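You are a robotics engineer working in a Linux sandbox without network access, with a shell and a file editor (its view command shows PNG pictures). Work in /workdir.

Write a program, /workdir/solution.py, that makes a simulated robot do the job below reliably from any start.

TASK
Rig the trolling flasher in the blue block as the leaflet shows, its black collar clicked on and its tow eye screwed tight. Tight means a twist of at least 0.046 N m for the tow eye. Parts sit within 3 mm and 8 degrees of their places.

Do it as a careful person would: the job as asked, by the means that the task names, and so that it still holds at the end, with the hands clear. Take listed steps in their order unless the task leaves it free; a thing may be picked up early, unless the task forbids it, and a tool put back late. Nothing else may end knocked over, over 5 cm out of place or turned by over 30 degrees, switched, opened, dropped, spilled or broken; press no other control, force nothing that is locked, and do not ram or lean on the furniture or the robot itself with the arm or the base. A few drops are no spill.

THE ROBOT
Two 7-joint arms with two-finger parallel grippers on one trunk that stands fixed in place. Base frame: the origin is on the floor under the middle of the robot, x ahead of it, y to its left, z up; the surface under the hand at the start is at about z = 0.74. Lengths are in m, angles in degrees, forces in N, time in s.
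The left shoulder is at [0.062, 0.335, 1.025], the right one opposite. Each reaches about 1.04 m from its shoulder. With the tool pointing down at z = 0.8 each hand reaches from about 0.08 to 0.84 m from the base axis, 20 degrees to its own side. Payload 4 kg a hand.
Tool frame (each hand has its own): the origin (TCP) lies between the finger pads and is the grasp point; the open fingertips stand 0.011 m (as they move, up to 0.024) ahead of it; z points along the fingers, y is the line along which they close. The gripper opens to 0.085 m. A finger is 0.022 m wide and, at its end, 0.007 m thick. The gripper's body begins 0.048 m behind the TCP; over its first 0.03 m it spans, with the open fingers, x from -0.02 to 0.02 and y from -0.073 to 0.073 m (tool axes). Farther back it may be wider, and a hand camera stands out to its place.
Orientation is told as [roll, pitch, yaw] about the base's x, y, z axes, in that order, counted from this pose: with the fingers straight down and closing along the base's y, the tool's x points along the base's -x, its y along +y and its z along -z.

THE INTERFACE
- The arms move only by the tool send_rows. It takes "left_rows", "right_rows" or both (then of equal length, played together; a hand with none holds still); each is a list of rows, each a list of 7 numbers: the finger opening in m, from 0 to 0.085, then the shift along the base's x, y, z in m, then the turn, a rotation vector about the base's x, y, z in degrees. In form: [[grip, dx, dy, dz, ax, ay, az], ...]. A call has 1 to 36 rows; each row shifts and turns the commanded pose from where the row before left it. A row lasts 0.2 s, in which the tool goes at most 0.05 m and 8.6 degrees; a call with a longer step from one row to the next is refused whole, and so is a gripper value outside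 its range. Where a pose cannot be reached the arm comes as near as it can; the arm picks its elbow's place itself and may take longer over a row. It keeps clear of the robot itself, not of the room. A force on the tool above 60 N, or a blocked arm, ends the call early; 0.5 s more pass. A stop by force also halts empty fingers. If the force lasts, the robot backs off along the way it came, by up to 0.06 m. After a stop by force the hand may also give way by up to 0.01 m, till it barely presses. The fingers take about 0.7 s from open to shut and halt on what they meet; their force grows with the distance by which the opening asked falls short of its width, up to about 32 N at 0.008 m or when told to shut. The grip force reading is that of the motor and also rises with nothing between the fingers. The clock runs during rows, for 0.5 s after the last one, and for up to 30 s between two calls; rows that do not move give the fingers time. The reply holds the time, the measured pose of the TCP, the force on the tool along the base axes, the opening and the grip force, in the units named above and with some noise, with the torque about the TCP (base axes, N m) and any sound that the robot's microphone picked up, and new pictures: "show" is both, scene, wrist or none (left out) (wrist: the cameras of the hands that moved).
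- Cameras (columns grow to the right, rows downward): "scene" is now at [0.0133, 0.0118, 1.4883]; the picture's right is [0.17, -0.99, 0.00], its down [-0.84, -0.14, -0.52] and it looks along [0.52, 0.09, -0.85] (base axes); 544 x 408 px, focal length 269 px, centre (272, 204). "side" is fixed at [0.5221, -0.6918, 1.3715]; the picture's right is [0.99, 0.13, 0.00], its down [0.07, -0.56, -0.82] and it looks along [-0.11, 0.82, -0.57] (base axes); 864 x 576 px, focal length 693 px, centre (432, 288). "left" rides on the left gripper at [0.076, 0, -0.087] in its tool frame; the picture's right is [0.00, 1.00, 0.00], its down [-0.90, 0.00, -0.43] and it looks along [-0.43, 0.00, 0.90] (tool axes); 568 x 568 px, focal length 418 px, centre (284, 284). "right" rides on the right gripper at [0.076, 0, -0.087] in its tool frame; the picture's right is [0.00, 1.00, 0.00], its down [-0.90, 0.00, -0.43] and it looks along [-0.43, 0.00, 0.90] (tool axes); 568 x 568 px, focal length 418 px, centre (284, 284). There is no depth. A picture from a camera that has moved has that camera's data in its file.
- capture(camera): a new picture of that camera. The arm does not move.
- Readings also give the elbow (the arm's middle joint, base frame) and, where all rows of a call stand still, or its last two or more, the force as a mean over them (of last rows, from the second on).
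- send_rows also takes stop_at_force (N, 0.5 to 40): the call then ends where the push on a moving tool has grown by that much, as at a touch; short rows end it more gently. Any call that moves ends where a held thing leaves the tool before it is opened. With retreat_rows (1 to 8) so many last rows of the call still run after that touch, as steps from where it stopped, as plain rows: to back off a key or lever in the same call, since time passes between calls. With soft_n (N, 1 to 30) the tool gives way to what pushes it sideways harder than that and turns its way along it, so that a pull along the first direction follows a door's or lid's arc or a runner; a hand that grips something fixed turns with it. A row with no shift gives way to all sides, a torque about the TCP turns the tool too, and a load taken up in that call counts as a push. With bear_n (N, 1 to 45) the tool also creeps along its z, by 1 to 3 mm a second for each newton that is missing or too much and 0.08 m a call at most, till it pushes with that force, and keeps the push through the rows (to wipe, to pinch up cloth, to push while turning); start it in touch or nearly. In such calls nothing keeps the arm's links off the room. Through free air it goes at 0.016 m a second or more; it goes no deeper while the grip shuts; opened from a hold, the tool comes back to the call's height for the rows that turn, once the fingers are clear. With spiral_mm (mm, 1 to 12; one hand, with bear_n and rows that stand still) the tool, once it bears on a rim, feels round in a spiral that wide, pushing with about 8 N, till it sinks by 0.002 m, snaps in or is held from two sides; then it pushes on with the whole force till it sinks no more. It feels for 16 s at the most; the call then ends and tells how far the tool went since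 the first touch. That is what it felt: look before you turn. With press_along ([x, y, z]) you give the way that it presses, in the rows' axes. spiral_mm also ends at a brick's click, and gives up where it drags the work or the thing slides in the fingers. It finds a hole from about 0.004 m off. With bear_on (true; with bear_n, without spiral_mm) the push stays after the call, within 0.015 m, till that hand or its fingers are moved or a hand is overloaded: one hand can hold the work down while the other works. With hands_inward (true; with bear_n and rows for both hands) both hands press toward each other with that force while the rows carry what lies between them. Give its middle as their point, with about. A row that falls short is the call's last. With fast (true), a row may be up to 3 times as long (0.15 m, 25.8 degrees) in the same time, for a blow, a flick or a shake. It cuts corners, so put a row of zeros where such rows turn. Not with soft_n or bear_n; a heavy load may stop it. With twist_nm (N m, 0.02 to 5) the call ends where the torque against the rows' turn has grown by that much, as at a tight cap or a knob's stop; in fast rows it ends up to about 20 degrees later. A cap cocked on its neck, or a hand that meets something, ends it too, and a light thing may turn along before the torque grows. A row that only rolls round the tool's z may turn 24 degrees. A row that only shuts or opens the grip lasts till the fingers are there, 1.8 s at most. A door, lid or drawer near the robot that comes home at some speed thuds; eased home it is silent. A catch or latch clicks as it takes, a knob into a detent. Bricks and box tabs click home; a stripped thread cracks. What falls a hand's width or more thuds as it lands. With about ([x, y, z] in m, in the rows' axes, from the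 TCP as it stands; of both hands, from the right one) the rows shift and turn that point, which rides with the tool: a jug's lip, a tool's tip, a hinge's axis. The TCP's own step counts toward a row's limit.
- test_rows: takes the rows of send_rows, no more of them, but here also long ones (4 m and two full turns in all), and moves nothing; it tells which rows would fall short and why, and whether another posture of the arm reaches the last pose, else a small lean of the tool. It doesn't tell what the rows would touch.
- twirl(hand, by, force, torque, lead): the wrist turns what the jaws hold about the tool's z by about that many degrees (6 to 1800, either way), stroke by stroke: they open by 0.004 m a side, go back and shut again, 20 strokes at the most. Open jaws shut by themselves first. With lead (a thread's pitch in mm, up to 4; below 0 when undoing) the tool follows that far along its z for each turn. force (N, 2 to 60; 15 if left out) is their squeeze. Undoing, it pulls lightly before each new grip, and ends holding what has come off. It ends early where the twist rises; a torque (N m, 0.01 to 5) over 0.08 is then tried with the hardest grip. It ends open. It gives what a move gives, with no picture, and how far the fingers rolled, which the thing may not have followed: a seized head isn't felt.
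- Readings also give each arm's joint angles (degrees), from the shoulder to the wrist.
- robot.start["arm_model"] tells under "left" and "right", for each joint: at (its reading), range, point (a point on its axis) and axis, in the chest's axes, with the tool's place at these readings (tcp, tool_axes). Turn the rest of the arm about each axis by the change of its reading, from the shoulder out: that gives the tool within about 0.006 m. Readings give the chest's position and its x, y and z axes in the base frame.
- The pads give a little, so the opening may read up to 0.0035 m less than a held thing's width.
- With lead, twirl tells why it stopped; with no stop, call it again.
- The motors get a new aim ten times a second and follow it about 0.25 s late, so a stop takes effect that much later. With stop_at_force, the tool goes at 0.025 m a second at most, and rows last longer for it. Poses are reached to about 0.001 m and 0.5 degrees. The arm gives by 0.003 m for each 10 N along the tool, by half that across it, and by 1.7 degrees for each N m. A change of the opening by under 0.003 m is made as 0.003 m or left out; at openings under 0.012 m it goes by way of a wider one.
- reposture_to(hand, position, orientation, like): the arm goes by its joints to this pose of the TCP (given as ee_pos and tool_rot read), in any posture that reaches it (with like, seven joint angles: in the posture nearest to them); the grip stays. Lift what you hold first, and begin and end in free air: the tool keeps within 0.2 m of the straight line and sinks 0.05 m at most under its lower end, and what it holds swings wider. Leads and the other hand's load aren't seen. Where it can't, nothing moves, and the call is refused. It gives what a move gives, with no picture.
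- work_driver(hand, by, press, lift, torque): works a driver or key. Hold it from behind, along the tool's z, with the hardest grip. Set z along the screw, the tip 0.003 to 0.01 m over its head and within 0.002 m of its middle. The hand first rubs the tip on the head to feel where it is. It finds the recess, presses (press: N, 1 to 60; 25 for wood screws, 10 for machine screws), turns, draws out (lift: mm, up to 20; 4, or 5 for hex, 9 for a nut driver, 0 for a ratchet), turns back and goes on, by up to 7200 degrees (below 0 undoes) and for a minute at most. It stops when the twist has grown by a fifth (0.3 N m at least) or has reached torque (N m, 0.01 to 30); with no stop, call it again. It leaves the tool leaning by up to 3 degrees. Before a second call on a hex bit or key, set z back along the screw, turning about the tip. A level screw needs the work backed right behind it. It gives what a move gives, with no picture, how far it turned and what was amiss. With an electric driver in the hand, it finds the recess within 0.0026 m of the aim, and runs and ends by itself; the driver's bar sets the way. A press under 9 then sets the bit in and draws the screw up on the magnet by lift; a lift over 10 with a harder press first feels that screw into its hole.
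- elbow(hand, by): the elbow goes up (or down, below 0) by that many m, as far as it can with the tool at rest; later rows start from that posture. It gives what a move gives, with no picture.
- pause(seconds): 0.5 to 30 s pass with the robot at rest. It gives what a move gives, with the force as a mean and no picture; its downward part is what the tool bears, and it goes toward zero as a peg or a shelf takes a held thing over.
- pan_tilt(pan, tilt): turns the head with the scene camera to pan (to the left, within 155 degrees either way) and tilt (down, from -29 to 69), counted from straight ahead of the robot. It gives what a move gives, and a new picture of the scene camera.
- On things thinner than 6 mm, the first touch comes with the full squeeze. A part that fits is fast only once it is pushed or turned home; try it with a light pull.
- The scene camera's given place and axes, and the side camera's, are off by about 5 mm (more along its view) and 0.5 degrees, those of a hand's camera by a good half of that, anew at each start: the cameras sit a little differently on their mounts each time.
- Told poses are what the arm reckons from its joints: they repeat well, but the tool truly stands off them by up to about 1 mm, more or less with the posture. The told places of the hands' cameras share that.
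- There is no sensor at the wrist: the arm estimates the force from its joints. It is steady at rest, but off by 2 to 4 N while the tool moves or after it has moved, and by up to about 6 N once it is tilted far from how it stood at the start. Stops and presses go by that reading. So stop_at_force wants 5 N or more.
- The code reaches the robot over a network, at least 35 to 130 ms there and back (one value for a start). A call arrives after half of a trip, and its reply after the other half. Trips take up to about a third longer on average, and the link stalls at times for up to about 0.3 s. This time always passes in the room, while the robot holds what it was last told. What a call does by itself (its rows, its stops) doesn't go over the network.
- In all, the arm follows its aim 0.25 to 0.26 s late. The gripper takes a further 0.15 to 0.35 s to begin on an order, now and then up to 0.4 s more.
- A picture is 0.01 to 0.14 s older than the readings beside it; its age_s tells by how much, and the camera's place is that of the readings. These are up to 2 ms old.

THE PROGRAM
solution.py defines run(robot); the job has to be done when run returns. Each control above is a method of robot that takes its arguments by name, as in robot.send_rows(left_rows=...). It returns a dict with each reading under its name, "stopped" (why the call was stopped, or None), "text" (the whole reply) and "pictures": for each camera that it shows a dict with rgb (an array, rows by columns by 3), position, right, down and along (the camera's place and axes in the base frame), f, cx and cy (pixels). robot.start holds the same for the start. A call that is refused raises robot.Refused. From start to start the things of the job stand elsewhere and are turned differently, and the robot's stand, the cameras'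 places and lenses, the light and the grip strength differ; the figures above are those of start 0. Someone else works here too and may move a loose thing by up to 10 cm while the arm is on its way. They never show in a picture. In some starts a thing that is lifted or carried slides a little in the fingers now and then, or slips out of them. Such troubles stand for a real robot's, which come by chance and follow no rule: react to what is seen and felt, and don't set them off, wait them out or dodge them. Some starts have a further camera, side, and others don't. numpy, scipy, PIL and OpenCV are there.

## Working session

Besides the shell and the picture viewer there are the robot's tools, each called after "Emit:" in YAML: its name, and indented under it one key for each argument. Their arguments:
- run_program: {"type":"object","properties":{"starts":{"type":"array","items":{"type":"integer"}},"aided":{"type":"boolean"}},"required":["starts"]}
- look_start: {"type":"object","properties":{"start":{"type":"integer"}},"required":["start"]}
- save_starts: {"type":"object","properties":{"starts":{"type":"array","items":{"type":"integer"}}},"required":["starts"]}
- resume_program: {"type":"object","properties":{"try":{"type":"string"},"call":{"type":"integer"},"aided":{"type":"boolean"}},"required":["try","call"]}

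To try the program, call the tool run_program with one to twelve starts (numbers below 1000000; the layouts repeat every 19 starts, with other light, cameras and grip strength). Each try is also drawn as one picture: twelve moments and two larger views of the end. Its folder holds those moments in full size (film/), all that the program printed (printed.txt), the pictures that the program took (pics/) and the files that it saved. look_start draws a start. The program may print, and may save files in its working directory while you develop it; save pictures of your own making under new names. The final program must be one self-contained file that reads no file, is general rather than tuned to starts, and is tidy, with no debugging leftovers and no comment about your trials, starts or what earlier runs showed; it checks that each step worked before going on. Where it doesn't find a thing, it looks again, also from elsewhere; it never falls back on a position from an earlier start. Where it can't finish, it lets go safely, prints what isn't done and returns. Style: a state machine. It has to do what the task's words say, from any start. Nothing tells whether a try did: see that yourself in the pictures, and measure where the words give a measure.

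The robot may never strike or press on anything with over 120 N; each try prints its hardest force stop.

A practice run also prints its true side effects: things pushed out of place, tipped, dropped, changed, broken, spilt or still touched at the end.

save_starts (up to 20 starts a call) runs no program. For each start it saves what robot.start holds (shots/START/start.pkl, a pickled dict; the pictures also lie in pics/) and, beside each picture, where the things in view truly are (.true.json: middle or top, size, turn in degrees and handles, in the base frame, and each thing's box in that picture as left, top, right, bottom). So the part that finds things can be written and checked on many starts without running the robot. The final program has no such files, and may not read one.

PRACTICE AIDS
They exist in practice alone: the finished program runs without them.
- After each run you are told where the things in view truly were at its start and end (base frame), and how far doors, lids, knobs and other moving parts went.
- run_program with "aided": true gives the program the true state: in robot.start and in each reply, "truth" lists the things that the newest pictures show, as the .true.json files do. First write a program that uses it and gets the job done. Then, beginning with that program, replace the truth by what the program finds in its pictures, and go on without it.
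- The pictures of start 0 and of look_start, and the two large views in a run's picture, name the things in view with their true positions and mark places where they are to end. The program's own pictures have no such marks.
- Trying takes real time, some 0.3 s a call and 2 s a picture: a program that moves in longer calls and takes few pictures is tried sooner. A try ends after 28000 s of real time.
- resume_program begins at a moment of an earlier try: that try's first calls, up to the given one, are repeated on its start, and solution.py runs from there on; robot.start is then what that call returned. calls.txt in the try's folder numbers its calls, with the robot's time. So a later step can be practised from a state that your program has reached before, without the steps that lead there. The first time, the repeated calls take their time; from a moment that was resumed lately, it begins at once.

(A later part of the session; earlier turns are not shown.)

```bash
cd /workdir; cat src/c_shapes.py
```

```text
# ---------------------------------------------------------------- shapes (sizes in mm)

def circle(count):
    angles = (np.arange(count) + 0.5) * 2 * np.pi / count
    return np.c_[np.cos(angles), np.sin(angles), np.zeros(count)]


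def ring_edge(radius, z):
    out = circle(int(np.clip(radius / MM * 3, 16, 48)))
    return out * radius + UP * z, np.cross(UP, out), out


class Round:
    """A turned, convex piece: (radius, height) from its foot up, round a bore with chamfered mouths."""

    def __init__(self, outline, bore=0.0, mouths=(0.7, 0.7), place=None, crease=60):
        self.r, self.z = np.array(outline, float).T * MM
        self.crease = np.cos(np.radians(crease))
        self.bore, self.mouths, self.place = bore * MM, np.array(mouths) * MM, place or Pose()
        r, z = np.r_[0, self.r, 0], np.r_[self.z[0], self.z, self.z[-1]]
        self.normals = unit(np.c_[np.diff(z), -np.diff(r)])
        self.anchors = np.c_[r[:-1], z[:-1]]
        self.corners = np.concatenate([circle(20) * r + UP * z for r, z in zip(self.r, self.z)])

    def edges(self, eye):
        pieces = []
        for k, (r, z) in enumerate(zip(self.r, self.z)):
            points, tangents, out = ring_edge(r, z)
            below, above = (n[0] * (out @ eye - r) + n[1] * (eye[2] - z) > 0 for n in self.normals[k:k + 2])
            keep = below | above if self.normals[k] @ self.normals[k + 1] < self.crease else below != above
            pieces.append((points[keep], tangents[keep]))
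        for k, (nr, nz) in enumerate(self.normals[1:-1]):
            cosine = (self.r[k] - nz * (eye[2] - self.z[k]) / max(nr, 1e-6)) / max(np.hypot(*eye[:2]), 1e-6)
            for angle in np.arctan2(eye[1], eye[0]) + np.array([1, -1]) * np.arccos(cosine) if abs(cosine) < 1 else ():
                out = np.array([np.cos(angle), np.sin(angle), 0])
                a, b = (out * self.r[j] + UP * self.z[j] for j in (k, k + 1))
                pieces.append(segment(a, b, int(np.clip(norm(b - a) / (1.5 * MM), 1, 40))))
        if self.bore:
            pieces += [ring_edge(self.bore, z)[:2] for z in (self.z[0] + self.mouths[0], self.z[-1] - self.mouths[1])]
        return stack(pieces)

    def holds(self, points):
        r, z = np.hypot(points[..., 0], points[..., 1]), points[..., 2]
        mouth = np.maximum(0, np.maximum(self.z[0] + self.mouths[0] - z, z - self.z[-1] + self.mouths[1]))
        inner = self.bore + mouth + 0.1 * MM if self.bore else -1
        return (z > self.z[0]) & (z < self.z[-1]) & (r > inner) & (r < np.interp(z, self.z, self.r) - 0.15 * MM)

    def draw(self, mask, pixels):
        patch = fill(np.zeros_like(mask), cv2.convexHull(pixels(self.corners)))
        if self.bore > 3 * MM:
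            ends = [fill(np.zeros_like(mask), pixels(circle(20) * self.bore + UP * z)) for z in self.z[[0, -1]]]
            patch &= ~(ends[0] & ends[1])
        mask |= patch

    def cloud(self):
        points = []
        for z in np.linspace(self.z[0], self.z[-1], int((self.z[-1] - self.z[0]) / (5 * MM)) + 2):
            outer = np.interp(z, self.z, self.r)
            for r in np.arange(outer, 0, -8 * MM):
                points.append(circle(int(r / MM * 1.3) + 3) * r + UP * z)
        return np.concatenate(points)


class Rod(Round):
    """A stretch of the shaft; only its two sides count as edges."""

    def __init__(self, low, high):
        super().__init__([(1.95, low), (1.95, high)])

    def edges(self, eye):
        side, count = unit(np.cross(UP, eye)) * self.r[0], int(np.clip((self.z[1] - self.z[0]) / (2 * MM), 8, 50))
        return stack([segment(way + UP * self.z[0], way + UP * self.z[1], count) for way in (side, -side)])


class Box:
    def __init__(self, low, high, place=None):
        self.low, self.high, self.place = np.array(low) * MM, np.array(high) * MM, place or Pose()
        self.corners = np.array([np.where([i & 1, i & 2, i & 4], self.high, self.low) for i in range(8)])

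    def edges(self, eye):
        pairs = [(self.corners[i], self.corners[i | bit]) for bit in (1, 2, 4) for i in range(8) if not i & bit]
        return stack([segment(a, b, int(np.clip(norm(b - a) / (2.5 * MM), 2, 16))) for a, b in pairs])

    def holds(self, points):
        return np.all((points > self.low + 0.1 * MM) & (points < self.high - 0.1 * MM), axis=-1)

    def draw(self, mask, pixels):
        fill(mask, cv2.convexHull(pixels(self.corners)))

    def cloud(self):
        axes = [np.linspace(a, b, int((b - a) / (6 * MM)) + 2) for a, b in zip(self.low, self.high)]
        grid = np.stack(np.meshgrid(*axes), -1).reshape(-1, 3)
        return grid[~self.holds(grid)]


class Sheet:
    """A thin flat piece, given by its rim and a round hole."""

    def __init__(self, rim, place=None, bore=0.0):
        self.corners, self.place, self.bore = np.c_[rim, np.zeros(len(rim))] * MM, place or Pose(), bore * MM

    def edges(self, eye):
        pairs = zip(self.corners, np.roll(self.corners, -1, 0))
        rim = [segment(a, b, max(1, round(norm(b - a) / (3 * MM)))) for a, b in pairs]
        return stack(rim + [ring_edge(self.bore, 0)[:2]] * (self.bore > 0))

    def holds(self, points):
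        return np.zeros(points.shape[:-1], bool)

    def draw(self, mask, pixels):
        fill(mask, pixels(self.corners))

    def cloud(self):
        low, high = self.corners.min(0), self.corners.max(0)
        step = max(5 * MM, norm(high - low) / 30)
        grid = np.mgrid[low[0]:high[0]:step, low[1]:high[1]:step, 0:1].reshape(3, -1).T
        rim = (self.corners[:, :2] / MM).astype(np.float32)
        inside = np.array([cv2.pointPolygonTest(rim, tuple(point[:2] / MM), True) > 1 for point in grid])
        return np.concatenate([self.edges(None)[0][::2], grid[inside & (norm(grid) > self.bore)]])


def fill(mask, polygon):
    return cv2.fillPoly(mask, [np.round(np.reshape(polygon, (-1, 2)) * 16).astype(np.int32)], 1, shift=4)


class Shape:
    """A thing made of pieces; its z is its axis, counted from its foot."""

    SIGHT_STEPS = np.array([0.5, 1, 1.7, 2.6, 3.8, 5.5, 8, 11, 15, 19, 24, 30, 38, 48]) * MM

    def __init__(self, *pieces, face=None):
        self.pieces, self.face = pieces, face
        self.corners = np.concatenate([piece.place(piece.corners) for piece in pieces])
        self.cloud = np.concatenate([piece.place(piece.cloud()) for piece in pieces])
        self.height = self.corners[:, 2].max()
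        self.middle = UP * self.height / 2
        self.radius = norm(self.corners - self.middle).max()

    def showing(self, R):
        """What shows of it: of a mirror-bright part that stands, its top face alone."""
        return self.face if self.face and lean(R[:, 2]) < 20 else self

    def edges(self, eye):
        """Edge points that can be seen from eye, and their directions."""
        found = []
        for piece in self.pieces:
            points, tangents = piece.edges(piece.place.local(eye))
            found.append((piece.place(points), tangents @ piece.place.R.T))
        points, tangents = stack(found)
        sight = unit(eye - points)
        line = points[:, None] + self.SIGHT_STEPS[:, None] * sight[:, None]
        hidden = np.any([piece.holds(piece.place.local(line)).any(1) for piece in self.pieces], axis=0)
        keep = ~hidden & (abs((sight * tangents).sum(1)) < 0.995)
        return points[keep], tangents[keep]

    def draw(self, view, pose, mask=None, corner=(0, 0)):
        mask = np.zeros(view.size[::-1], np.uint8) if mask is None else mask
        for piece in self.pieces:
            frame = pose @ piece.place
            piece.draw(mask, lambda points: (view.project(frame(points)) - corner).astype(np.float32))
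        return mask

    def raised(self, height):
        """Its pieces, moved up along its axis."""
        pieces = [copy.copy(piece) for piece in self.pieces]
        for piece in pieces:
            piece.place = piece.place.shifted(UP * height)
        return pieces

    def resting(self, R, xy, floor):
        """The pose with these axes whose middle is over xy and that touches the floor."""
        return Pose(at_height(xy - R @ self.middle, floor - (self.corners @ R[2]).min()), R)


class Plan:
    """A shape as seen from straight above."""

    def __init__(self, shape, pose):
        size = int(shape.radius / MM) + 30
        self.corner, drawn = pose(shape.middle)[:2] - size * MM, np.zeros((2 * size, 2 * size), np.uint8)
        for piece in shape.pieces:
            piece.draw(drawn, lambda points: (((pose @ piece.place)(points)[:, :2] - self.corner)[:, ::-1] / MM).astype(np.float32))
        self.distance = (cv2.distanceTransform(1 - drawn, cv2.DIST_L2, 5) - cv2.distanceTransform(drawn, cv2.DIST_L2, 5)) * MM

    def outside(self, points):
        """How far points lie outside its outline."""
        cells = np.round((points[:, :2] - self.corner) / MM).astype(int)
        return self.distance[tuple(np.clip(cells, 0, len(self.distance) - 1).T)]

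    def around(self, gap):
        return self.corner + np.argwhere(abs(self.distance - gap) < 0.5 * MM) * MM


def star_half_width(out):
    return 90 - np.sqrt(60.1 ** 2 - out ** 2)


def leaf_half_width(out):
    return np.sqrt(59.4 ** 2 - out ** 2) - 43.9


def star_rim():
    out = np.linspace(-39.3, 39.3, 15)
    return np.concatenate([np.c_[star_half_width(out), out] @ spin(angle)[:2, :2].T for angle in (0, 90, 180, 270)])


def leaf_rim():
    z = np.linspace(0, 80, 17)
    half = leaf_half_width(z - 40)
    return np.r_[np.c_[half, z], np.c_[-half, z][-2:0:-1]]


ON_EDGE = turn([np.pi / 2, 0, 0])
BORE = 2.35
BEAD = Shape(Round([(4.4, 0), (5.9, 1.5), (6.5, 3.8), (6.5, 6.2), (5.9, 8.5), (4.4, 10)], BORE))
KEEL = Shape(Round([(7, 0), (9, 2.2), (9, 13.8), (7, 16)], BORE), face=Shape(Round([(9, 13.8), (7, 16)], BORE, crease=40)))
BUSH = Shape(Round([(12.5, 0), (13, 0.5), (13, 7.2), (12.2, 8)], BORE, (0.7, 0)),
             Round([(7.2, 8), (7.2, 17), (6.3, 18)], BORE, (0, 0.7)))
COLLAR = Shape(Round([(12.4, 0), (13, 0.6), (13, 6.9), (12.4, 7.5)], 7.5, (0.5, 0.5)))
CARRIER = Shape(Round([(7.5, 0), (7.5, 33.3), (6.8, 34)], BORE),
                *[Box((7, -3.35, 0), (35.5, 3.35, 21), Pose(R=spin(angle))) for angle in (0, 90, 180, 270)],
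                *[Sheet([(11.5, -1.7), (33, -1.7), (33, 1.7), (11.5, 1.7)], Pose(UP * 21 * MM, spin(angle))) for angle in (0, 90, 180, 270)])
TUBE = Shape(Round([(5, 0), (5.5, 0.5), (5.5, 50.3), (5, 50.8)], BORE))
HOOD = Shape(Round([(31, 0), (31, 8.3), (30.3, 9)], BORE, (0.7, 0)), Round([(7.8, 9), (7.8, 18.3), (7.1, 19)], BORE, (0, 0.7)))
CONE = Shape(Round([(9.5, 0), (10, 0.5), (10, 7.5), (5.5, 15)], BORE), face=Shape(Round([(5.5, 13), (5.5, 15)], BORE)))
EYE = Shape(Round([(6, 0), (6.4, 2.5), (6.4, 9.5), (3.5, 11.8)]),
            Round([(5.7, -1), (6.4, -0.4), (6.4, 0.4), (5.7, 1)], 4.4, (0, 0), Pose([0, 0, 17 * MM], ON_EDGE)))
STAR = Shape(Sheet(star_rim(), Pose(UP * 0.8 * MM), bore=22))
STAR_ROUND = Shape(Round([(60, 0), (60, 1.2)]))
LEAF = Shape(Sheet(leaf_rim(), Pose(R=ON_EDGE)))
TAB = Shape(Box((-5.7, -2, 0), (5.7, 2, 22)), Round([(5, 22), (5, 25)]))
SHAFT = Shape(*TAB.pieces, Rod(25, 223))
BLOCK = Shape(Box((-50, -35, 0), (50, 35, 22)))
EASEL = Pose(R=pitch(-68))
LEAFLET = Shape(Sheet([(0, -210), (60, -210), (60, 210), (0, 210)], EASEL))
BOARD = Shape(Box((-150, -380, -18), (150, 380, 0)))

# What belongs to a thing and stays when it is taken, in that thing's frame.
STANDS = {
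    LEAFLET: Shape(*[Sheet([(-3, y), (305, y), (305, y + 115), (-3, y + 115)], EASEL) for y in range(-230, 230, 115)]),
    BLOCK: Shape(*[Box((near, -24, 0), (near + 12, 24, 8), Pose(R=spin(90 * k))) for k, near in enumerate((50, 35, 50, 35))]),
    SHAFT: Shape(*[Box((top, -half, z - 6), (14, half, z + 6)) for top, half in ((2, 15), (-7, 5)) for z in (94, 164)]),
    STAR: Shape(Round([(14, -20), (14, 0)]), Round([(7, 0), (7, 8)])),
    LEAF: Shape(Box((-16, -22.5, -6), (16, 22.5, 0)), Box((-14, -4, 0), (14, 4, 16))),
    TUBE: Shape(Round([(2.2, 0), (2.2, 12)]))}


def hand_boxes(opening):
    """The hand as boxes in the tool frame: pads, fingers, links, body, camera and wrist."""
    face, tip = opening / 2 / MM, fingertip(opening) / MM
    sided = [((-11, face, tip - 37.5), (11, face + 6.5, tip)),
             ((-8, face + 6, tip - 22), (8, face + 13, tip - 2)),
             ((-14, face + 1, tip - 50), (14, face + 20, tip - 22)),
             ((-20, min(face, 8), -62), (20, face / 2 + 46, tip - 47))]
    boxes = sided + [((a[0], -b[1], a[2]), (b[0], -a[1], b[2])) for a, b in sided]
    boxes += [((-20, -73, -105), (20, 73, -52)), ((-38, -42, -150), (38, 42, -100)), ((-56, -20, -123), (-34, 20, -84)),
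              ((60, -18, -118), (99, 18, -83)), ((30, -48, -172), (84, 48, -135)), ((-46, -46, -260), (46, 46, -150)),
              ((-75, -75, -385), (75, 75, -260))]
    return np.array(boxes) * MM


def finger_mask(view):
    """The pixels of a hand's picture that its own fingers cover."""
    mask = np.zeros(view.size[::-1], np.uint8)
    for low, high in hand_boxes(view.opening)[:9]:
        fill(mask, cv2.convexHull(view.project(view.tool(Box(low / MM, high / MM).corners)).astype(np.float32)))
    return cv2.dilate(mask, np.ones((5, 5), np.uint8))


# ---------------------------------------------------------------- fitting shapes to pictures

def seen_edges(shape, pose, view):
    points, tangents = shape.edges(pose.local(view.camera.p))
    uv, normals = view.outline(pose(points), tangents @ pose.R.T)
    keep = view.contains(uv, 6)
    if view.bench:
        keep &= (pose(points)[:, 2] > BOARD_Z - 3 * MM) | (view.bench.inset(view.hit(uv, BOARD_Z)) < -0.5 * MM)
    pixel = np.round(uv[keep]).astype(int)
    keep[keep] = view.covered[pixel[:, 1], pixel[:, 0]] == 0
    return points[keep], uv[keep], normals[keep]


def fit(shape, pose, views, shift, tilt, reaches=(6, 4, 3, 2, 2), prior=None, pivot=None):
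    """Fits a shape's edges to pictures; shift (m) and tilt (degrees) say how far it may be off the prior.

    Gives the pose and the share of its edges that were found.
    """
    prior = prior or pose
    pivot = shape.middle if pivot is None else pivot
    sigma = np.r_[np.broadcast_to(shift, 3), np.radians(np.broadcast_to(tilt, 3))]
    base = Pose(prior(pivot), prior.R)
    x = np.r_[pose(pivot) - base.p, rotvec(pose.R @ prior.R.T)]
    share = 0.0

    def placed(x):
        return base.nudged(x) @ Pose(-pivot)

    for reach in reaches:
        marks = []
        for view in views:
            points, uv, normals = seen_edges(shape, placed(x), view)
            if len(points) > 3:
                offset, strength = view.nearest_edges(uv, normals, reach)
                marks.append((view, points, uv + normals * offset[:, None], normals, strength))
        if not marks:
            return pose, 0.0

        def misses(x):
            now = placed(x)
            return np.concatenate([((view.project(now(points)) - target) * normals).sum(1)
                                   for view, points, target, normals, _ in marks])

        strength = np.concatenate([mark[4] for mark in marks])
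        for _ in range(2):
            weight = np.clip(strength / 0.04, 0, 1) / np.sqrt(1 + (3 * misses(x) / reach) ** 2) / 1.2
            x = refine(lambda x: misses(x) * weight, x, sigma, 1)
        share = np.mean(np.clip(strength / 0.025, 0, 1) * np.exp(-0.5 * (misses(x) / 0.9) ** 2))
    return placed(x), share


def best_move(shape, pose, views, moves, pivot=None):
    """Tries a grid spanned by two small moves (shift and turn), and gives the pose with the most contrast at its edges."""
    pivot = shape.middle if pivot is None else pivot

    def moved(u):
        return Pose(pose(pivot), pose.R).nudged(np.asarray(u) @ moves) @ Pose(-pivot)

    seen = []
    for view in views:
        points, uv, normals = seen_edges(shape, pose, view)
        if len(points) > 5:
            flow = np.stack([view.project(moved(u)(points)) - view.project(moved(-u)(points)) for u in np.eye(2)], 1) / 2
            seen.append((view, uv, normals, flow))
    if not seen:
        return pose
    count = int(np.clip(max(norm(flow).max() for *_, flow in seen), 3, 45))
    grid = np.mgrid[-count:count + 1, -count:count + 1].reshape(2, -1).T / count
    grid = grid[norm(grid) <= 1]
    merit = 0
    for view, uv, normals, flow in seen:
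        spots = uv[:, None] + grid @ flow
        g = norm(sample(view.img, spots + normals[:, None]) - sample(view.img, spots - normals[:, None]))
        merit = merit + np.sqrt(np.minimum(g, 0.15)).mean(0)
    return moved(grid[(merit * (1 - 0.08 * norm(grid) ** 2)).argmax()])


def shifts(*ways):
    return np.c_[ways, np.zeros((len(ways), 3))]


LEVEL = np.eye(3)[:2]
```

```bash
cd /workdir; cat src/d_world.py
```

```text
# ---------------------------------------------------------------- the kit and the bench

WALLS = np.array([0.42, 0.57])  # how far behind and left of the board's middle the arms may go
THREAD_TILT = 52


class Kind:
    """A sort of part. It is gripped where it is width wide, at height hold; the pads reach dip below that.

    On the shaft it sinks over the part below and takes up rise. Let go with a lean under rock, it falls on its foot;
    knocked over, it leans by lying. Its stand holds it at height perch over the board. A fit of sure finds it.
    """

    def __init__(self, name, shape, colour, width=0, hold=0, dip=0, rise=None, sink=0, spins=range(0, 360, 15),
                 tilt=THREAD_TILT, rock=24, lying=90, perch=0, sure=0.45):
        self.name, self.shape, self.colour, self.spins, self.tilt = name, shape, colour, spins, tilt
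        self.width, self.hold, self.dip, self.sink, self.perch = np.array([width, hold, dip, sink, perch]) * MM
        self.rise = shape.height - self.sink if rise is None else rise * MM
        self.rock, self.lying, self.sure = rock, lying, sure
        self.unlike = colour if colour in ("red", "green", "orange", "blue") else "foreign"
        self.reversible = shape in (BEAD, KEEL, COLLAR, TUBE)


# In the order in which they are looked for: the plainest first.
KINDS = {kind.name: kind for kind in [
    Kind("leaflet", LEAFLET, "paper", sure=0.3),
    Kind("block", BLOCK, "blue"),
    Kind("leaf hood", HOOD, "orange", 15.6, 14.5, 4.6, sink=5.4, rock=42),
    Kind("leaf carrier", CARRIER, "orange", 15, 28, 6, rock=40),
    Kind("red bead", BEAD, "red", 13, 5, 4.3),
    Kind("green bead", BEAD, "green", 13, 5, 4.3, sure=0.57),
    Kind("disc star", STAR, "grey", 61, 0.6, 6, rise=1.2, spins=(0, 90, 180, 270), perch=21),
    Kind("shaft", SHAFT, "grey", 4, 46, 11, tilt=58, rock=0, perch=8.3),
    Kind("star bush", BUSH, "white", 26, 4.5, 3.7, rise=8.2, rock=40, lying=121),
    Kind("collar", COLLAR, "black", 26, 4.2, 3.2, rise=8.4, rock=42),
    Kind("keel weight", KEEL, "grey", 18, 8, 7),
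    Kind("core tube", TUBE, "white", 11, 12, 9, rock=6),
    Kind("leaf", LEAF, "silver", 1.2, 70, 8, rise=0, spins=(0,), tilt=-8, rock=0, perch=6, sure=0.32),
    Kind("tow eye", EYE, "brass", 12.8, 7, 4, tilt=0),
    Kind("nose cone", CONE, "grey", 20, 3.6, 2.9, rock=34, lying=121)]}


class Body:
    def __init__(self, shape, pose):
        self.shape, self.pose = shape, pose

    @property
    def middle(self):
        return self.pose(self.shape.middle)

    @property
    def cloud(self):
        return self.pose(self.shape.cloud)


class Thing(Body):
    def __init__(self, kind, pose, fallen=False):
        super().__init__(kind.shape, pose)
        self.kind, self.fallen, self.slot, self.measured = kind, fallen, None, False

    @property
    def perched(self):
        return self.kind.perch > 0 and not self.fallen

    @property
    def stands(self):
        return self.shape is SHAFT or lean(self.pose.axis) < 42

    @property
    def flat(self):
        """Whether it is a leaf or the star, and has fallen."""
        return self.fallen and self.shape in (LEAF, STAR)

    def ends(self):
        """Its pose, and the one with the other end up if that is all the same."""
        return [self.pose, reversed_pose(self.shape, self.pose)][:1 + self.kind.reversible]


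def reversed_pose(shape, pose):
    return pose @ Pose(UP * shape.height, np.diag([1.0, -1.0, -1.0]))


def box_gaps(boxes, points):
    """Least distance from points to boxes; below zero inside."""
    if not len(points):
        return 1.0
    q = np.maximum(boxes[:, None, 0] - points, points - boxes[:, None, 1])
    return (norm(np.maximum(q, 0)) + np.minimum(q.max(2), 0)).min()


def box_corners(boxes):
    choice = np.array([[i & 1, i & 2, i & 4] for i in range(8)]) > 0
    return np.where(choice, boxes[:, None, 1], boxes[:, None, 0]).reshape(-1, 3)


class Bench:
    """The board on the table with the fixtures, the loose parts and the rig."""

    def __init__(self, board):
        self.board, self.half = board, BOARD.corners.max(0)[:2]
        self.fixtures, self.loose, self.rig = [], [], []
        self.rim = board(Sheet(np.array([[-1, -1], [1, -1], [1, 1], [-1, 1]]) * self.half / MM).edges(None)[0])

    def inset(self, points):
        """How far inside the board's edge points lie."""
        return (self.half - abs(self.board.local(points)[..., :2])).min(-1)

    def floor(self, points):
        return np.where(self.inset(points) > 0, BOARD_Z, TABLE_Z)

    def outward(self, point):
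        """The way out over the board's nearest edge, in degrees."""
        local = self.board.local(point)[:2]
        return self.board.yaw + azimuth(local * (self.half - abs(local) <= self.inset(point)))

    def settled(self, shape, pose):
        """Where a part comes to rest after a slide: level on the board, or leaning off its edge."""
        middle, k = pose(shape.middle), abs(pose.R[2]).argmax()
        pose = shape.resting(swing(pose.R[:, k], UP * np.sign(pose.R[2, k])) @ pose.R, middle, BOARD_Z)
        edge = at_height(middle + self.inset(middle) * heading(self.outward(middle)), BOARD_Z)
        return pose if self.inset(middle) > 0 else Pose(edge, tipped(self.outward(middle), 19)) @ Pose(-edge) @ pose

    def rim_near(self, thing):
        """The board's edge, where it rises above a thing's foot."""
        return self.rim if self.floor(thing.middle) < BOARD_Z else self.rim[:0]

    def forget(self, thing):
        self.loose = [each for each in self.loose if each is not thing]

    def bodies(self, *but):
        return [body for body in self.fixtures + self.loose + self.rig if body not in but]

    def cloud(self, *but):
        return np.concatenate([body.cloud for body in self.bodies(*but)])

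    def room(self, tool, boxes, cloud):
        """The gap between a hand and the nearest point of a cloud, up to 50 mm."""
        corners = tool(box_corners(boxes))
        near = np.all((cloud > corners.min(0) - 0.05) & (cloud < corners.max(0) + 0.05), axis=1)
        return min(0.05, box_gaps(boxes, tool.local(cloud[near])))

    def headroom(self, tool, boxes):
        """The gap between a hand and the board or table."""
        corners = tool(box_corners(boxes))
        return min((corners[:, 2] - self.floor(corners)).min(), self.room(tool, boxes, self.rim))


def pinch_point(width, dip, tilt, x=None):
    """The point between the pads that the lowest corner of a tilted hand passes by dip; x may set it to one side."""
    sine, cosine = np.sin(np.radians(tilt)), np.cos(np.radians(tilt))
    if x is None:
        x = -max(0.0, PAD_HALF - dip / (abs(sine) + cosine)) * np.clip(tilt / 25, -1, 1)
    back = (dip - PAD_HALF * abs(sine) - x * sine) / cosine
    return np.array([x, 0, fingertip(width) - back])


def upright_tilt(axis):
    """The tilt of the hand that stands up an axis given in the tool frame."""
    return np.degrees(np.arctan2(axis[0], -axis[2]))


def pinching(point, R, pinch):
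    """The tool pose with axes R that has its pinch point at point."""
    return Pose(point - R @ pinch, R)


def swung(pose, point, degrees):
    """A pose turned about the vertical through a point."""
    return Pose(point, spin(degrees)) @ Pose(-point) @ pose


def blend(a, b, share):
    return Pose(a.p + share * (b.p - a.p), turn(share * rotvec(b.R @ a.R.T)) @ a.R)


def spread(poses, step=0.015):
    """Poses at small steps along a path."""
    dense = []
    for a, b in zip(poses, poses[1:]):
        count = int(max(norm(b.p - a.p), 0.15 * norm(rotvec(b.R @ a.R.T))) / step) + 1
        dense += [blend(a, b, k / count) for k in range(count)]
    return dense + [poses[-1]]


def slide_path(middle, start, end, step=0.015):
    """The moves of a flat part from one turn about its middle and shift to another, at small steps."""
    count = int(max(norm(end[1] - start[1]), 0.15 * np.radians(abs(end[0] - start[0]))) / step) + 2
    return [swung(Pose(), middle, angle).shifted(shift)
            for angle, shift in zip(np.linspace(start[0], end[0], count), np.linspace(start[1], end[1], count))]
```

```bash
cd /workdir; cat src/e2_survey.py
```

```text
# ---------------------------------------------------------------- finding things

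def tints(rgb):
    """Log ratios of red to green and of green to blue, and log brightness."""
    r, g, b = np.moveaxis(np.log(np.asarray(rgb, np.float32) + 6), -1, 0)
    return np.stack([r - g, g - b, (r + g + b) / 3], -1)


def fixed_view(picture):
    return View(picture, Pose(picture["position"], np.array([picture[axis] for axis in ("right", "down", "along")]).T))


def find_board(view):
    """Roughly where the board lies: the patch of its size that is warmest against what is round it."""
    cell = 0.005
    x, y = np.mgrid[0:1.1:cell, -0.9:0.9:cell]
    uv = view.project(np.dstack([x, y, np.full_like(x, BOARD_Z)]))
    tint = tints(sample(view.rgb, uv))
    warmth = tint[..., 0] + tint[..., 1]
    seen = view.contains(uv)
    warmth = np.clip(warmth - np.median(warmth[seen]), -0.25, 0.35) * seen
    size = tuple(np.round(BOARD.corners.max(0)[1::-1] * 2 / cell).astype(int))
    wider = (size[0] + 12, size[1] + 12)
    best = (-np.inf, None)
    for yaw in range(-20, 21, 2):
        to_grid = cv2.getRotationMatrix2D((x.shape[1] / 2, x.shape[0] / 2), yaw, 1)
        turned = cv2.warpAffine(warmth, to_grid, x.shape[::-1], flags=cv2.WARP_INVERSE_MAP)
        merit = 2 * cv2.boxFilter(turned, -1, size, normalize=False) - cv2.boxFilter(turned, -1, wider, normalize=False)
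        row, column = np.unravel_index(merit.argmax(), merit.shape)
        if merit.max() > best[0]:
            column, row = to_grid @ [column, row, 1]
            best = merit.max(), Pose([x[0, 0] + row * cell, y[0, 0] + column * cell, BOARD_Z], spin(yaw))
    return best[1]


HUES = {"wood": (0.0, 0.0, 0.035, 0.04), "brown": (0.15, 0.05, 0.07, 0.08), "table": (-0.32, -0.18, 0.04, 0.04),
        "grey": (-0.12, -0.22, 0.055, 0.07), "blue": (-0.29, -0.43, 0.045, 0.05), "orange": (0.53, 0.3, 0.11, 0.25),
        "red": (1.0, -0.08, 0.25, 0.12), "green": (-0.62, 0.6, 0.17, 0.22), "brass": (0.03, 0.55, 0.09, 0.22)}


def colour_maps(view, board):
    """How likely each pixel has each colour. Hues are means and spreads of the tints, counted from the board's."""
    tint = tints(cv2.GaussianBlur(view.rgb, (0, 0), 0.6))
    on_board = (BOARD.draw(view, board) > 0) & (view.covered == 0)
    a, b, light = np.moveaxis(tint - np.median(tint[on_board] if on_board.any() else tint[0], axis=0), -1, 0)
    odds = {name: (1 + (((a - a0) / da) ** 2 + ((b - b0) / db) ** 2) / 8) ** -5 / np.sqrt(da * db)
            for name, (a0, b0, da, db) in HUES.items()}
    total = sum(odds.values())
    maps = {name: (each / total).astype(np.float32) for name, each in odds.items()}
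    blurred_rim = cv2.morphologyEx(BOARD.draw(view, board), cv2.MORPH_GRADIENT, np.ones((3, 3))) > 0
    maps["grey"][blurred_rim] *= 0.5
    maps["silver"] = maps["grey"] + maps["wood"] * np.clip((-a / 2 - b - 0.07) / 0.05, 0, 1) * ~blurred_rim
    maps["white"] = maps["grey"] * np.clip((light + 0.7) / 0.3, 0, 1)
    maps["black"] = maps["grey"] * np.clip((-0.3 - light) / 0.3, 0, 1)
    maps["paper"] = (1 - maps["table"]) * (view.hit(np.dstack(np.meshgrid(*map(np.arange, view.size))), BOARD_Z)[..., 0] > board.p[0] + 0.155)
    maps["foreign"] = 1 - maps["wood"] - maps["brown"] - maps["table"] - maps["blue"]
    return maps


def some(points, count):
    return points[np.random.default_rng(0).permutation(len(points))[:count]]


def probes(shape, R):
    """Points of a shape that has these axes, and points just outside its plan; from the floor under its middle."""
    pose = shape.resting(R, np.zeros(3), 0.0)
    face = shape.showing(R)
    cloud, plan, inner = pose(face.cloud), Plan(face, pose), []
    for piece in face.pieces:
        points = (pose @ piece.place)(piece.cloud())
        depths = -plan.outside(points)
        inner.append(points[depths >= min(1.99 * MM, depths.max() / 2, depths.max())])
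    around = some(plan.around(3 * MM), 80)
    nearest = norm(around[:, None] - cloud[:, :2]).argmin(1)
    return some(np.concatenate(inner), 80), np.c_[around, cloud[nearest, 2]], cloud


class Search:
    """Looks for things in some pictures, over a patch of the bench that is cut into cells."""

    LAYER, LAYERS = 4 * MM, 27

    def __init__(self, bench, views, middle, half, cell, misleading=()):
        self.bench, self.views, self.cell = bench, [copy.copy(view) for view in views], cell
        self.misleading, self.trail = misleading, None
        self.maps = [colour_maps(view, bench.board) for view in views]
        for view in self.views:
            view.bench = bench
        self.corner, self.counts = middle[:2] - half, (2 * np.broadcast_to(half, 2) / cell).astype(int)
        self.spots = np.c_[self.corner + cell * np.argwhere(np.ones(self.counts)), np.zeros(self.counts.prod())]
        self.floor = np.where(bench.inset(self.spots) > 2 * MM, BOARD_Z, TABLE_Z).reshape(self.counts)

    def explain(self, *bodies):
        """Takes the pixels of known things out of the search."""
        for view, body in itertools.product(self.views, bodies):
            if view.camera.local(body.pose(body.shape.corners))[:, 2].min() > 0.01:
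                view.covered = view.covered | cv2.dilate(body.shape.draw(view, body.pose), np.ones((5, 5), np.uint8))

    def explain_room(self):
        """Takes wide grey or blue areas beside the board out of the search."""
        for view, maps in zip(self.views, self.maps):
            size = int(0.032 * view.f / (view.camera.p[2] - TABLE_Z)) | 1
            beside = (maps["grey"] + maps["blue"] > 0.5) & (BOARD.draw(view, self.bench.board) == 0)
            wide = cv2.blur(beside.astype(np.float32), (size, size)) > 0.9
            view.covered = view.covered | cv2.dilate(wide.astype(np.uint8), np.ones((size + 4, size + 4), np.uint8))

    def volume(self, colour):
        """For each cell at each height, how much the pictures agree that it has a colour."""
        sums = np.zeros((self.LAYERS, *self.counts, 2), np.float32)
        for view, maps in zip(self.views, self.maps):
            seen = np.dstack([maps[colour], np.ones_like(maps[colour])]) * (view.covered == 0)[..., None]
            lens = np.array([[view.f, 0, view.centre[0]], [0, view.f, view.centre[1]], [0, 0, 1]]) @ view.camera.R.T
            beside = seen * (1 - BOARD.draw(view, self.bench.board))[..., None]
            for k, z in enumerate(TABLE_Z + self.LAYER * np.arange(self.LAYERS)):
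                origin = at_height(self.corner, z) - view.camera.p
                sums[k] += cv2.warpPerspective(seen if z > BOARD_Z - 3 * MM else beside, lens @ np.c_[[0, self.cell, 0], [self.cell, 0, 0], origin],
                                               self.counts[::-1].tolist(), flags=cv2.WARP_INVERSE_MAP | cv2.INTER_LINEAR)
        return sums[..., 0] / (sums[..., 1] + 0.15)

    def cells(self, spots, points):
        index = np.round((spots[:, None, :2] + points[:, :2] - self.corner) / self.cell).astype(int)
        return np.clip(index[..., 0], 0, self.counts[0] - 1), np.clip(index[..., 1], 0, self.counts[1] - 1)

    def read(self, volume, spots, heights, points):
        layer = np.round((heights[:, None] + points[:, 2] - TABLE_Z) / self.LAYER).astype(int)
        return volume[(np.clip(layer, 0, self.LAYERS - 1), *self.cells(spots, points))]

    def best_place(self, kind, way, spots, inside, outside):
        """Where a part that lies in a certain way agrees best with the colours: the merit and the pose."""
        inner, around, cloud = probes(kind.shape, way.R)
        low = np.r_[some(cloud[cloud[:, 2] < BOARD_Z - TABLE_Z], 150), np.zeros((1, 3))]

        def ground(spots):
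            return self.bench.floor(spots) if way.downhill is None else np.full(len(spots), TABLE_Z)

        floor = ground(spots) + way.lift
        rough = self.read(inside, spots, floor, inner[:12]).mean(1) - self.read(outside, spots, floor, around[::8]).mean(1)
        spots = spots[np.argsort(-rough)[:400]]
        for step in min(kind.shape.radius, 0.064) * np.array([1 / 8, 1 / 16, 1 / 32, 0, 0]):
            floor = (self.floor[self.cells(spots, low)] - low[:, 2]).max(1)
            steady = abs(floor - ground(spots)) < 4 * MM
            floor += way.lift
            merit = self.read(inside, spots, floor, inner).mean(1) * (1 - self.read(outside, spots, floor, around).mean(1))
            merit *= steady * self.trust(spots)
            best = merit.argmax()
            found = merit[best], kind.shape.resting(way.R, spots[best], floor[best])
            spots = spots[best] + np.mgrid[-3:4, -3:4, 0:1].reshape(3, -1).T * max(step, self.cell / 2)
        return found

    def trust(self, spots):
        """Less for the places where a closer look has shown nothing, and for those far from the trail of a lost part."""
        doubts = [norm((spots - place)[..., :2]) < 0.015 for place in self.misleading]
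        if self.trail is not None:
            doubts.append(np.min([norm((spots - place)[..., :2]) for place in self.trail], axis=0) > 0.16)
        return 0.6 ** np.sum(doubts, axis=0)

    def guesses(self, kind, fallen):
        """For each way that a part may lie: the merit of its best place, the pose there and the odds of that way."""
        radius, inside, outside = kind.shape.radius, self.volume(kind.colour), self.volume(kind.unlike) ** 2
        layers = int((kind.shape.height + kind.perch) / self.LAYER) + 7
        near = cv2.dilate(inside[:layers].max(0), np.ones((int(min(radius, 0.04) / self.cell) | 1,) * 2)) > 0.5
        spots, found = self.spots[near.ravel()], []
        for way in fallen_ways(kind) if fallen and kind.perch else usual_ways(kind, self.bench.board):
            places = spots[self.bench.inset(spots) > 0.02] if way.lift else spots
            if way.downhill is not None:
                reach = way.downhill * radius
                places = spots[(self.bench.inset(spots + reach) < 0) & (self.bench.inset(spots - reach) > 0)]
            if len(places):
                found.append((*self.best_place(kind, way, places, inside, outside), way.odds))
        return sorted(found, key=lambda guess: -guess[0] * guess[2])

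    def agreement(self, kind, pose):
        """How well a part's outline encloses its colour, with bare ground round it. A mirror that lies shows some wood."""
        shape, sums = kind.shape.showing(pose.R), np.full((2, 2), 1e-6)
        for view, maps in zip(self.views, self.maps):
            uv = view.project(pose(shape.corners))
            gap = int(min(2.5 * MM * view.f / norm(pose.p - view.camera.p), 10)) + 2
            low, high = (np.clip(corner, 0, view.size).astype(int) for corner in (uv.min(0) - gap, uv.max(0) + gap + 1))
            if np.all(high > low):
                crop, blank = np.s_[low[1]:high[1], low[0]:high[0]], np.zeros((high - low)[::-1], np.uint8)
                inside, free = shape.draw(view, pose, blank.copy(), low), view.covered[crop] == 0
                if pose(shape.corners)[:, 2].min() < BOARD_Z - 0.008 and self.bench.inset(pose(shape.middle)) < 0:
                    free &= BOARD.draw(view, self.bench.board, blank, low) == 0
                away = cv2.distanceTransform(1 - inside, cv2.DIST_L2, 3)
                for k, (zone, likely) in enumerate(((away == 0, maps[kind.colour][crop]),
                                                    ((away > 1) & (away <= gap), 1 - maps[kind.unlike][crop] ** 2))):
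                    sums[k] += likely[zone & free].sum(), (zone & free).sum()
        enclosed, bare = sums[:, 0] / (sums[:, 1] + 3)
        return min(enclosed / 0.65, 0.9) * bare if shape.face else enclosed * bare

    def rate(self, kind, pose, odds=1.0, loose=False):
        """Fits a guess to the pictures; gives how well it then agrees with them, and its pose.

        A part that is level is kept so, unless it is let loose.
        """
        close = self.cell < 1.5 * MM
        level = not loose and (abs(pose.R[2]).max() if kind.perch else abs(pose.axis[2])) > 0.999
        if kind.shape is SHAFT:
            pose = best_move(SHAFT, pose, self.views, shifts(pose.axis * 0.025, np.cross(UP, pose.axis) * 0.002))
        elif close if kind.shape.radius > 0.02 else lean(pose.axis) < 1:
            pose = best_move(kind.shape.showing(pose.R), pose, self.views, shifts(*LEVEL * 0.004))
        shift = np.array([2, 2, 3 if kind.perch and not level else 1]) * MM
        for _ in range(2 if kind.perch and not level else 1):
            pose, share = fit(kind.shape.showing(pose.R), pose, self.views, shift, [0.01, 0.01, 5] if level else 6,
                              (9, 6, 4, 2, 2) if close else (4, 3, 2, 2))
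        return odds * self.trust(pose(kind.shape.middle)) * np.sqrt(share * self.agreement(kind, pose)), pose

    def find(self, kind, fallen=False, known=()):
        """The most likely part of a kind, which may still be at a known pose; and how well it fits the pictures."""
        guesses = self.guesses(kind, fallen)
        count = 60 if self.cell < 1.5 * MM else 30 if fallen else 8
        tries = [(pose, odds) for k, (merit, pose, odds) in enumerate(guesses)
                 if merit > 0.6 * guesses[0][0] and (k < count or odds == 1 and k < 3 * count)]
        rated = [self.rate(kind, *each) for each in tries + [(pose, 0.95) for pose in known]]
        if not rated:
            return None, 0.0
        quality, pose = max(rated, key=lambda each: each[0])
        if fallen and kind.shape is SHAFT:
            quality, pose = max((self.rate(kind, end @ Pose(R=spin(roll))) for end in (pose, reversed_pose(SHAFT, pose))
                                 for roll in (0, 45, 90, 135)), key=lambda each: each[0])
        elif fallen:
            quality, pose = max((quality, pose), self.rate(kind, pose, 0.9, loose=True), key=lambda each: each[0])
        return Thing(kind, pose, fallen), quality

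    def find_anywhere(self, kind, fallen=False):
        """Like find, but a doubtful match has to hold its own against the best ones elsewhere."""
        options, misleading = [self.find(kind, fallen)], self.misleading
        while len(options) < 3 and 0 < options[-1][1] < kind.sure + 0.15:
            self.misleading = [*self.misleading, options[-1][0].middle]
            options.append(self.find(kind, fallen))
        self.misleading = misleading
        return max(options, key=lambda option: option[1])


# A way to lie: the part's axes, how likely that is, how high something holds it up, and where it leans off the board.
Way = collections.namedtuple("Way", "R odds lift downhill", defaults=(1, 0.0, None))


def usual_ways(kind, board):
    """The ways a part may be found: on its stand if it has one, else on its foot, on its side or leaning."""
    shape = kind.shape
    if shape is SHAFT:
        return [Way(spin(board.yaw + yaw) @ pitch(90), lift=kind.perch) for yaw in range(0, 360, 90)]
    yaws = {STAR: range(0, 90, 6), CARRIER: range(0, 90, 9), EYE: range(0, 180, 45), BLOCK: (0, 90),
            LEAFLET: range(-30, 31, 2)}.get(shape, (0,))
    upright = [spin(board.yaw + yaw) for yaw in yaws]
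    ways = [Way(R, lift=kind.perch) for R in upright]
    if shape not in (STAR, BLOCK, LEAF, LEAFLET):
        rolls = {EYE: {90: 0.99, 45: 0.9, 135: 0.9, 0: 0.9}, CARRIER: {45: 0.9}}.get(shape, {0: 0.9})
        step = 5 if shape is TUBE else 15
        for yaw, angle, roll in itertools.product(range(0, 180 if kind.reversible else 360, step), {90, kind.lying}, rolls):
            ways.append(Way(spin(yaw) @ pitch(angle) @ spin(roll), rolls[roll]))
    if shape in (CARRIER, HOOD, COLLAR):
        for side, angle, R in itertools.product(board.yaw + np.arange(0, 360, 90), (15, 25, 35), upright):
            ways.append(Way(tipped(side, angle) @ R, 0.95, downhill=heading(side)))
    return ways


def fallen_ways(kind):
    """The ways a part that belongs on a stand may lie once it has been dropped."""
    if kind.shape is SHAFT:
        return [Way(spin(yaw) @ pitch(angle), lift=lift * MM)
                for yaw in range(0, 360, 2) for angle, lift in ((90, 0), (90, 8), (90, 22), (83, 0), (97, 0))]
    if kind.shape is STAR:
        ways = [Way(spin(yaw), lift=lift) for yaw in range(0, 90, 6) for lift in (0, kind.perch)]
        return ways + [Way(tipped(side, angle) @ spin(yaw), 0.9, lift * MM) for yaw in range(0, 90, 10)
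                       for side in range(0, 360, 45) for angle, lift in ((12, 0), (24, 0), (15, 10))]
    ways = [Way(spin(yaw) @ pitch(90) @ spin(roll), odds, lift * MM) for yaw in range(0, 180, 9)
            for roll, lift, odds in ((90, 0, 1), (90, 21, 0.9), (0, 0, 0.9), (30, 0, 0.9), (60, 0, 0.9), (120, 0, 0.9), (150, 0, 0.9))]
    return ways + [Way(spin(yaw) @ pitch(angle) @ spin(90), 0.9) for yaw in range(0, 360, 12) for angle in (75, 55, 30)]


def fit_fallen_shaft(prior, views):
    """Measures a shaft that has been dropped; its tab tells how it is rolled."""
    spot = UP * KINDS["shaft"].hold
    pose = best_move(SHAFT, prior, views, shifts(prior.axis * 0.015, np.cross(UP, prior.axis) * 0.004))
    pose = fit(SHAFT, pose, views, 0.003, 2, pivot=spot)[0]
    rolls = [fit(TAB, pose @ Pose(R=spin(roll)), views, 0.0007, 4, (4, 3, 2, 2)) for roll in range(0, 180, 15)]
    tab = max(rolls, key=lambda each: each[1])[0]
    return fit(SHAFT, Pose(tab.p, swing(tab.axis, pose.axis) @ tab.R), views, 0.001, 1, (3, 2, 2), pivot=spot)


def presence(thing, view, board):
    """How plainly a picture shows a thing at its pose, by its edges and its colour."""
    shape = thing.shape.showing(thing.pose.R)
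    pose, share = fit(shape, thing.pose, [view], [0.0007, 0.0007, 0.001], [1, 1, 4])
    inside = (shape.draw(view, pose) > 0) & (view.covered == 0)
    return share * colour_maps(view, board)[thing.kind.colour][inside].sum() / (inside.sum() + 1)


def read_leaf(pose, views):
    """Turns a leaf's frame so that x is toward its smooth edge and y is its printed face.

    That face has a stripe along the smooth edge; from the other face the jagged edge looks rough.
    """
    angles, radii = np.radians(np.linspace(-32, 32, 130)), 59.4 - np.array([[-0.5], [0.5], [3.6], [8]])
    stripe, rough = np.zeros(2), np.zeros(2)
    for k, side in enumerate((1, -1)):
        points = pose(np.dstack([side * (radii * np.cos(angles) - 43.9), 0 * radii * angles, 40 + radii * np.sin(angles)]) * MM)
        red = np.concatenate([np.log(sample(view.rgb, view.project(points))[..., 0] + 6.0) for view in views], axis=1)
        stripe[k], rough[k] = np.median(red[3] - red[2]), np.median(abs(red[:2, 4:] - red[:2, :-4]).max(0))
    printed = stripe.max() > 0.25
    x = np.array([1, -1])[stripe.argmax() if printed else rough.argmin()]
    y = np.sign(pose.local(views[0].camera.p)[1]) * (1 if printed else -1)
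    return pose @ Pose(LEAF.middle, np.diag([x, y, x * y])) @ Pose(-LEAF.middle)
```

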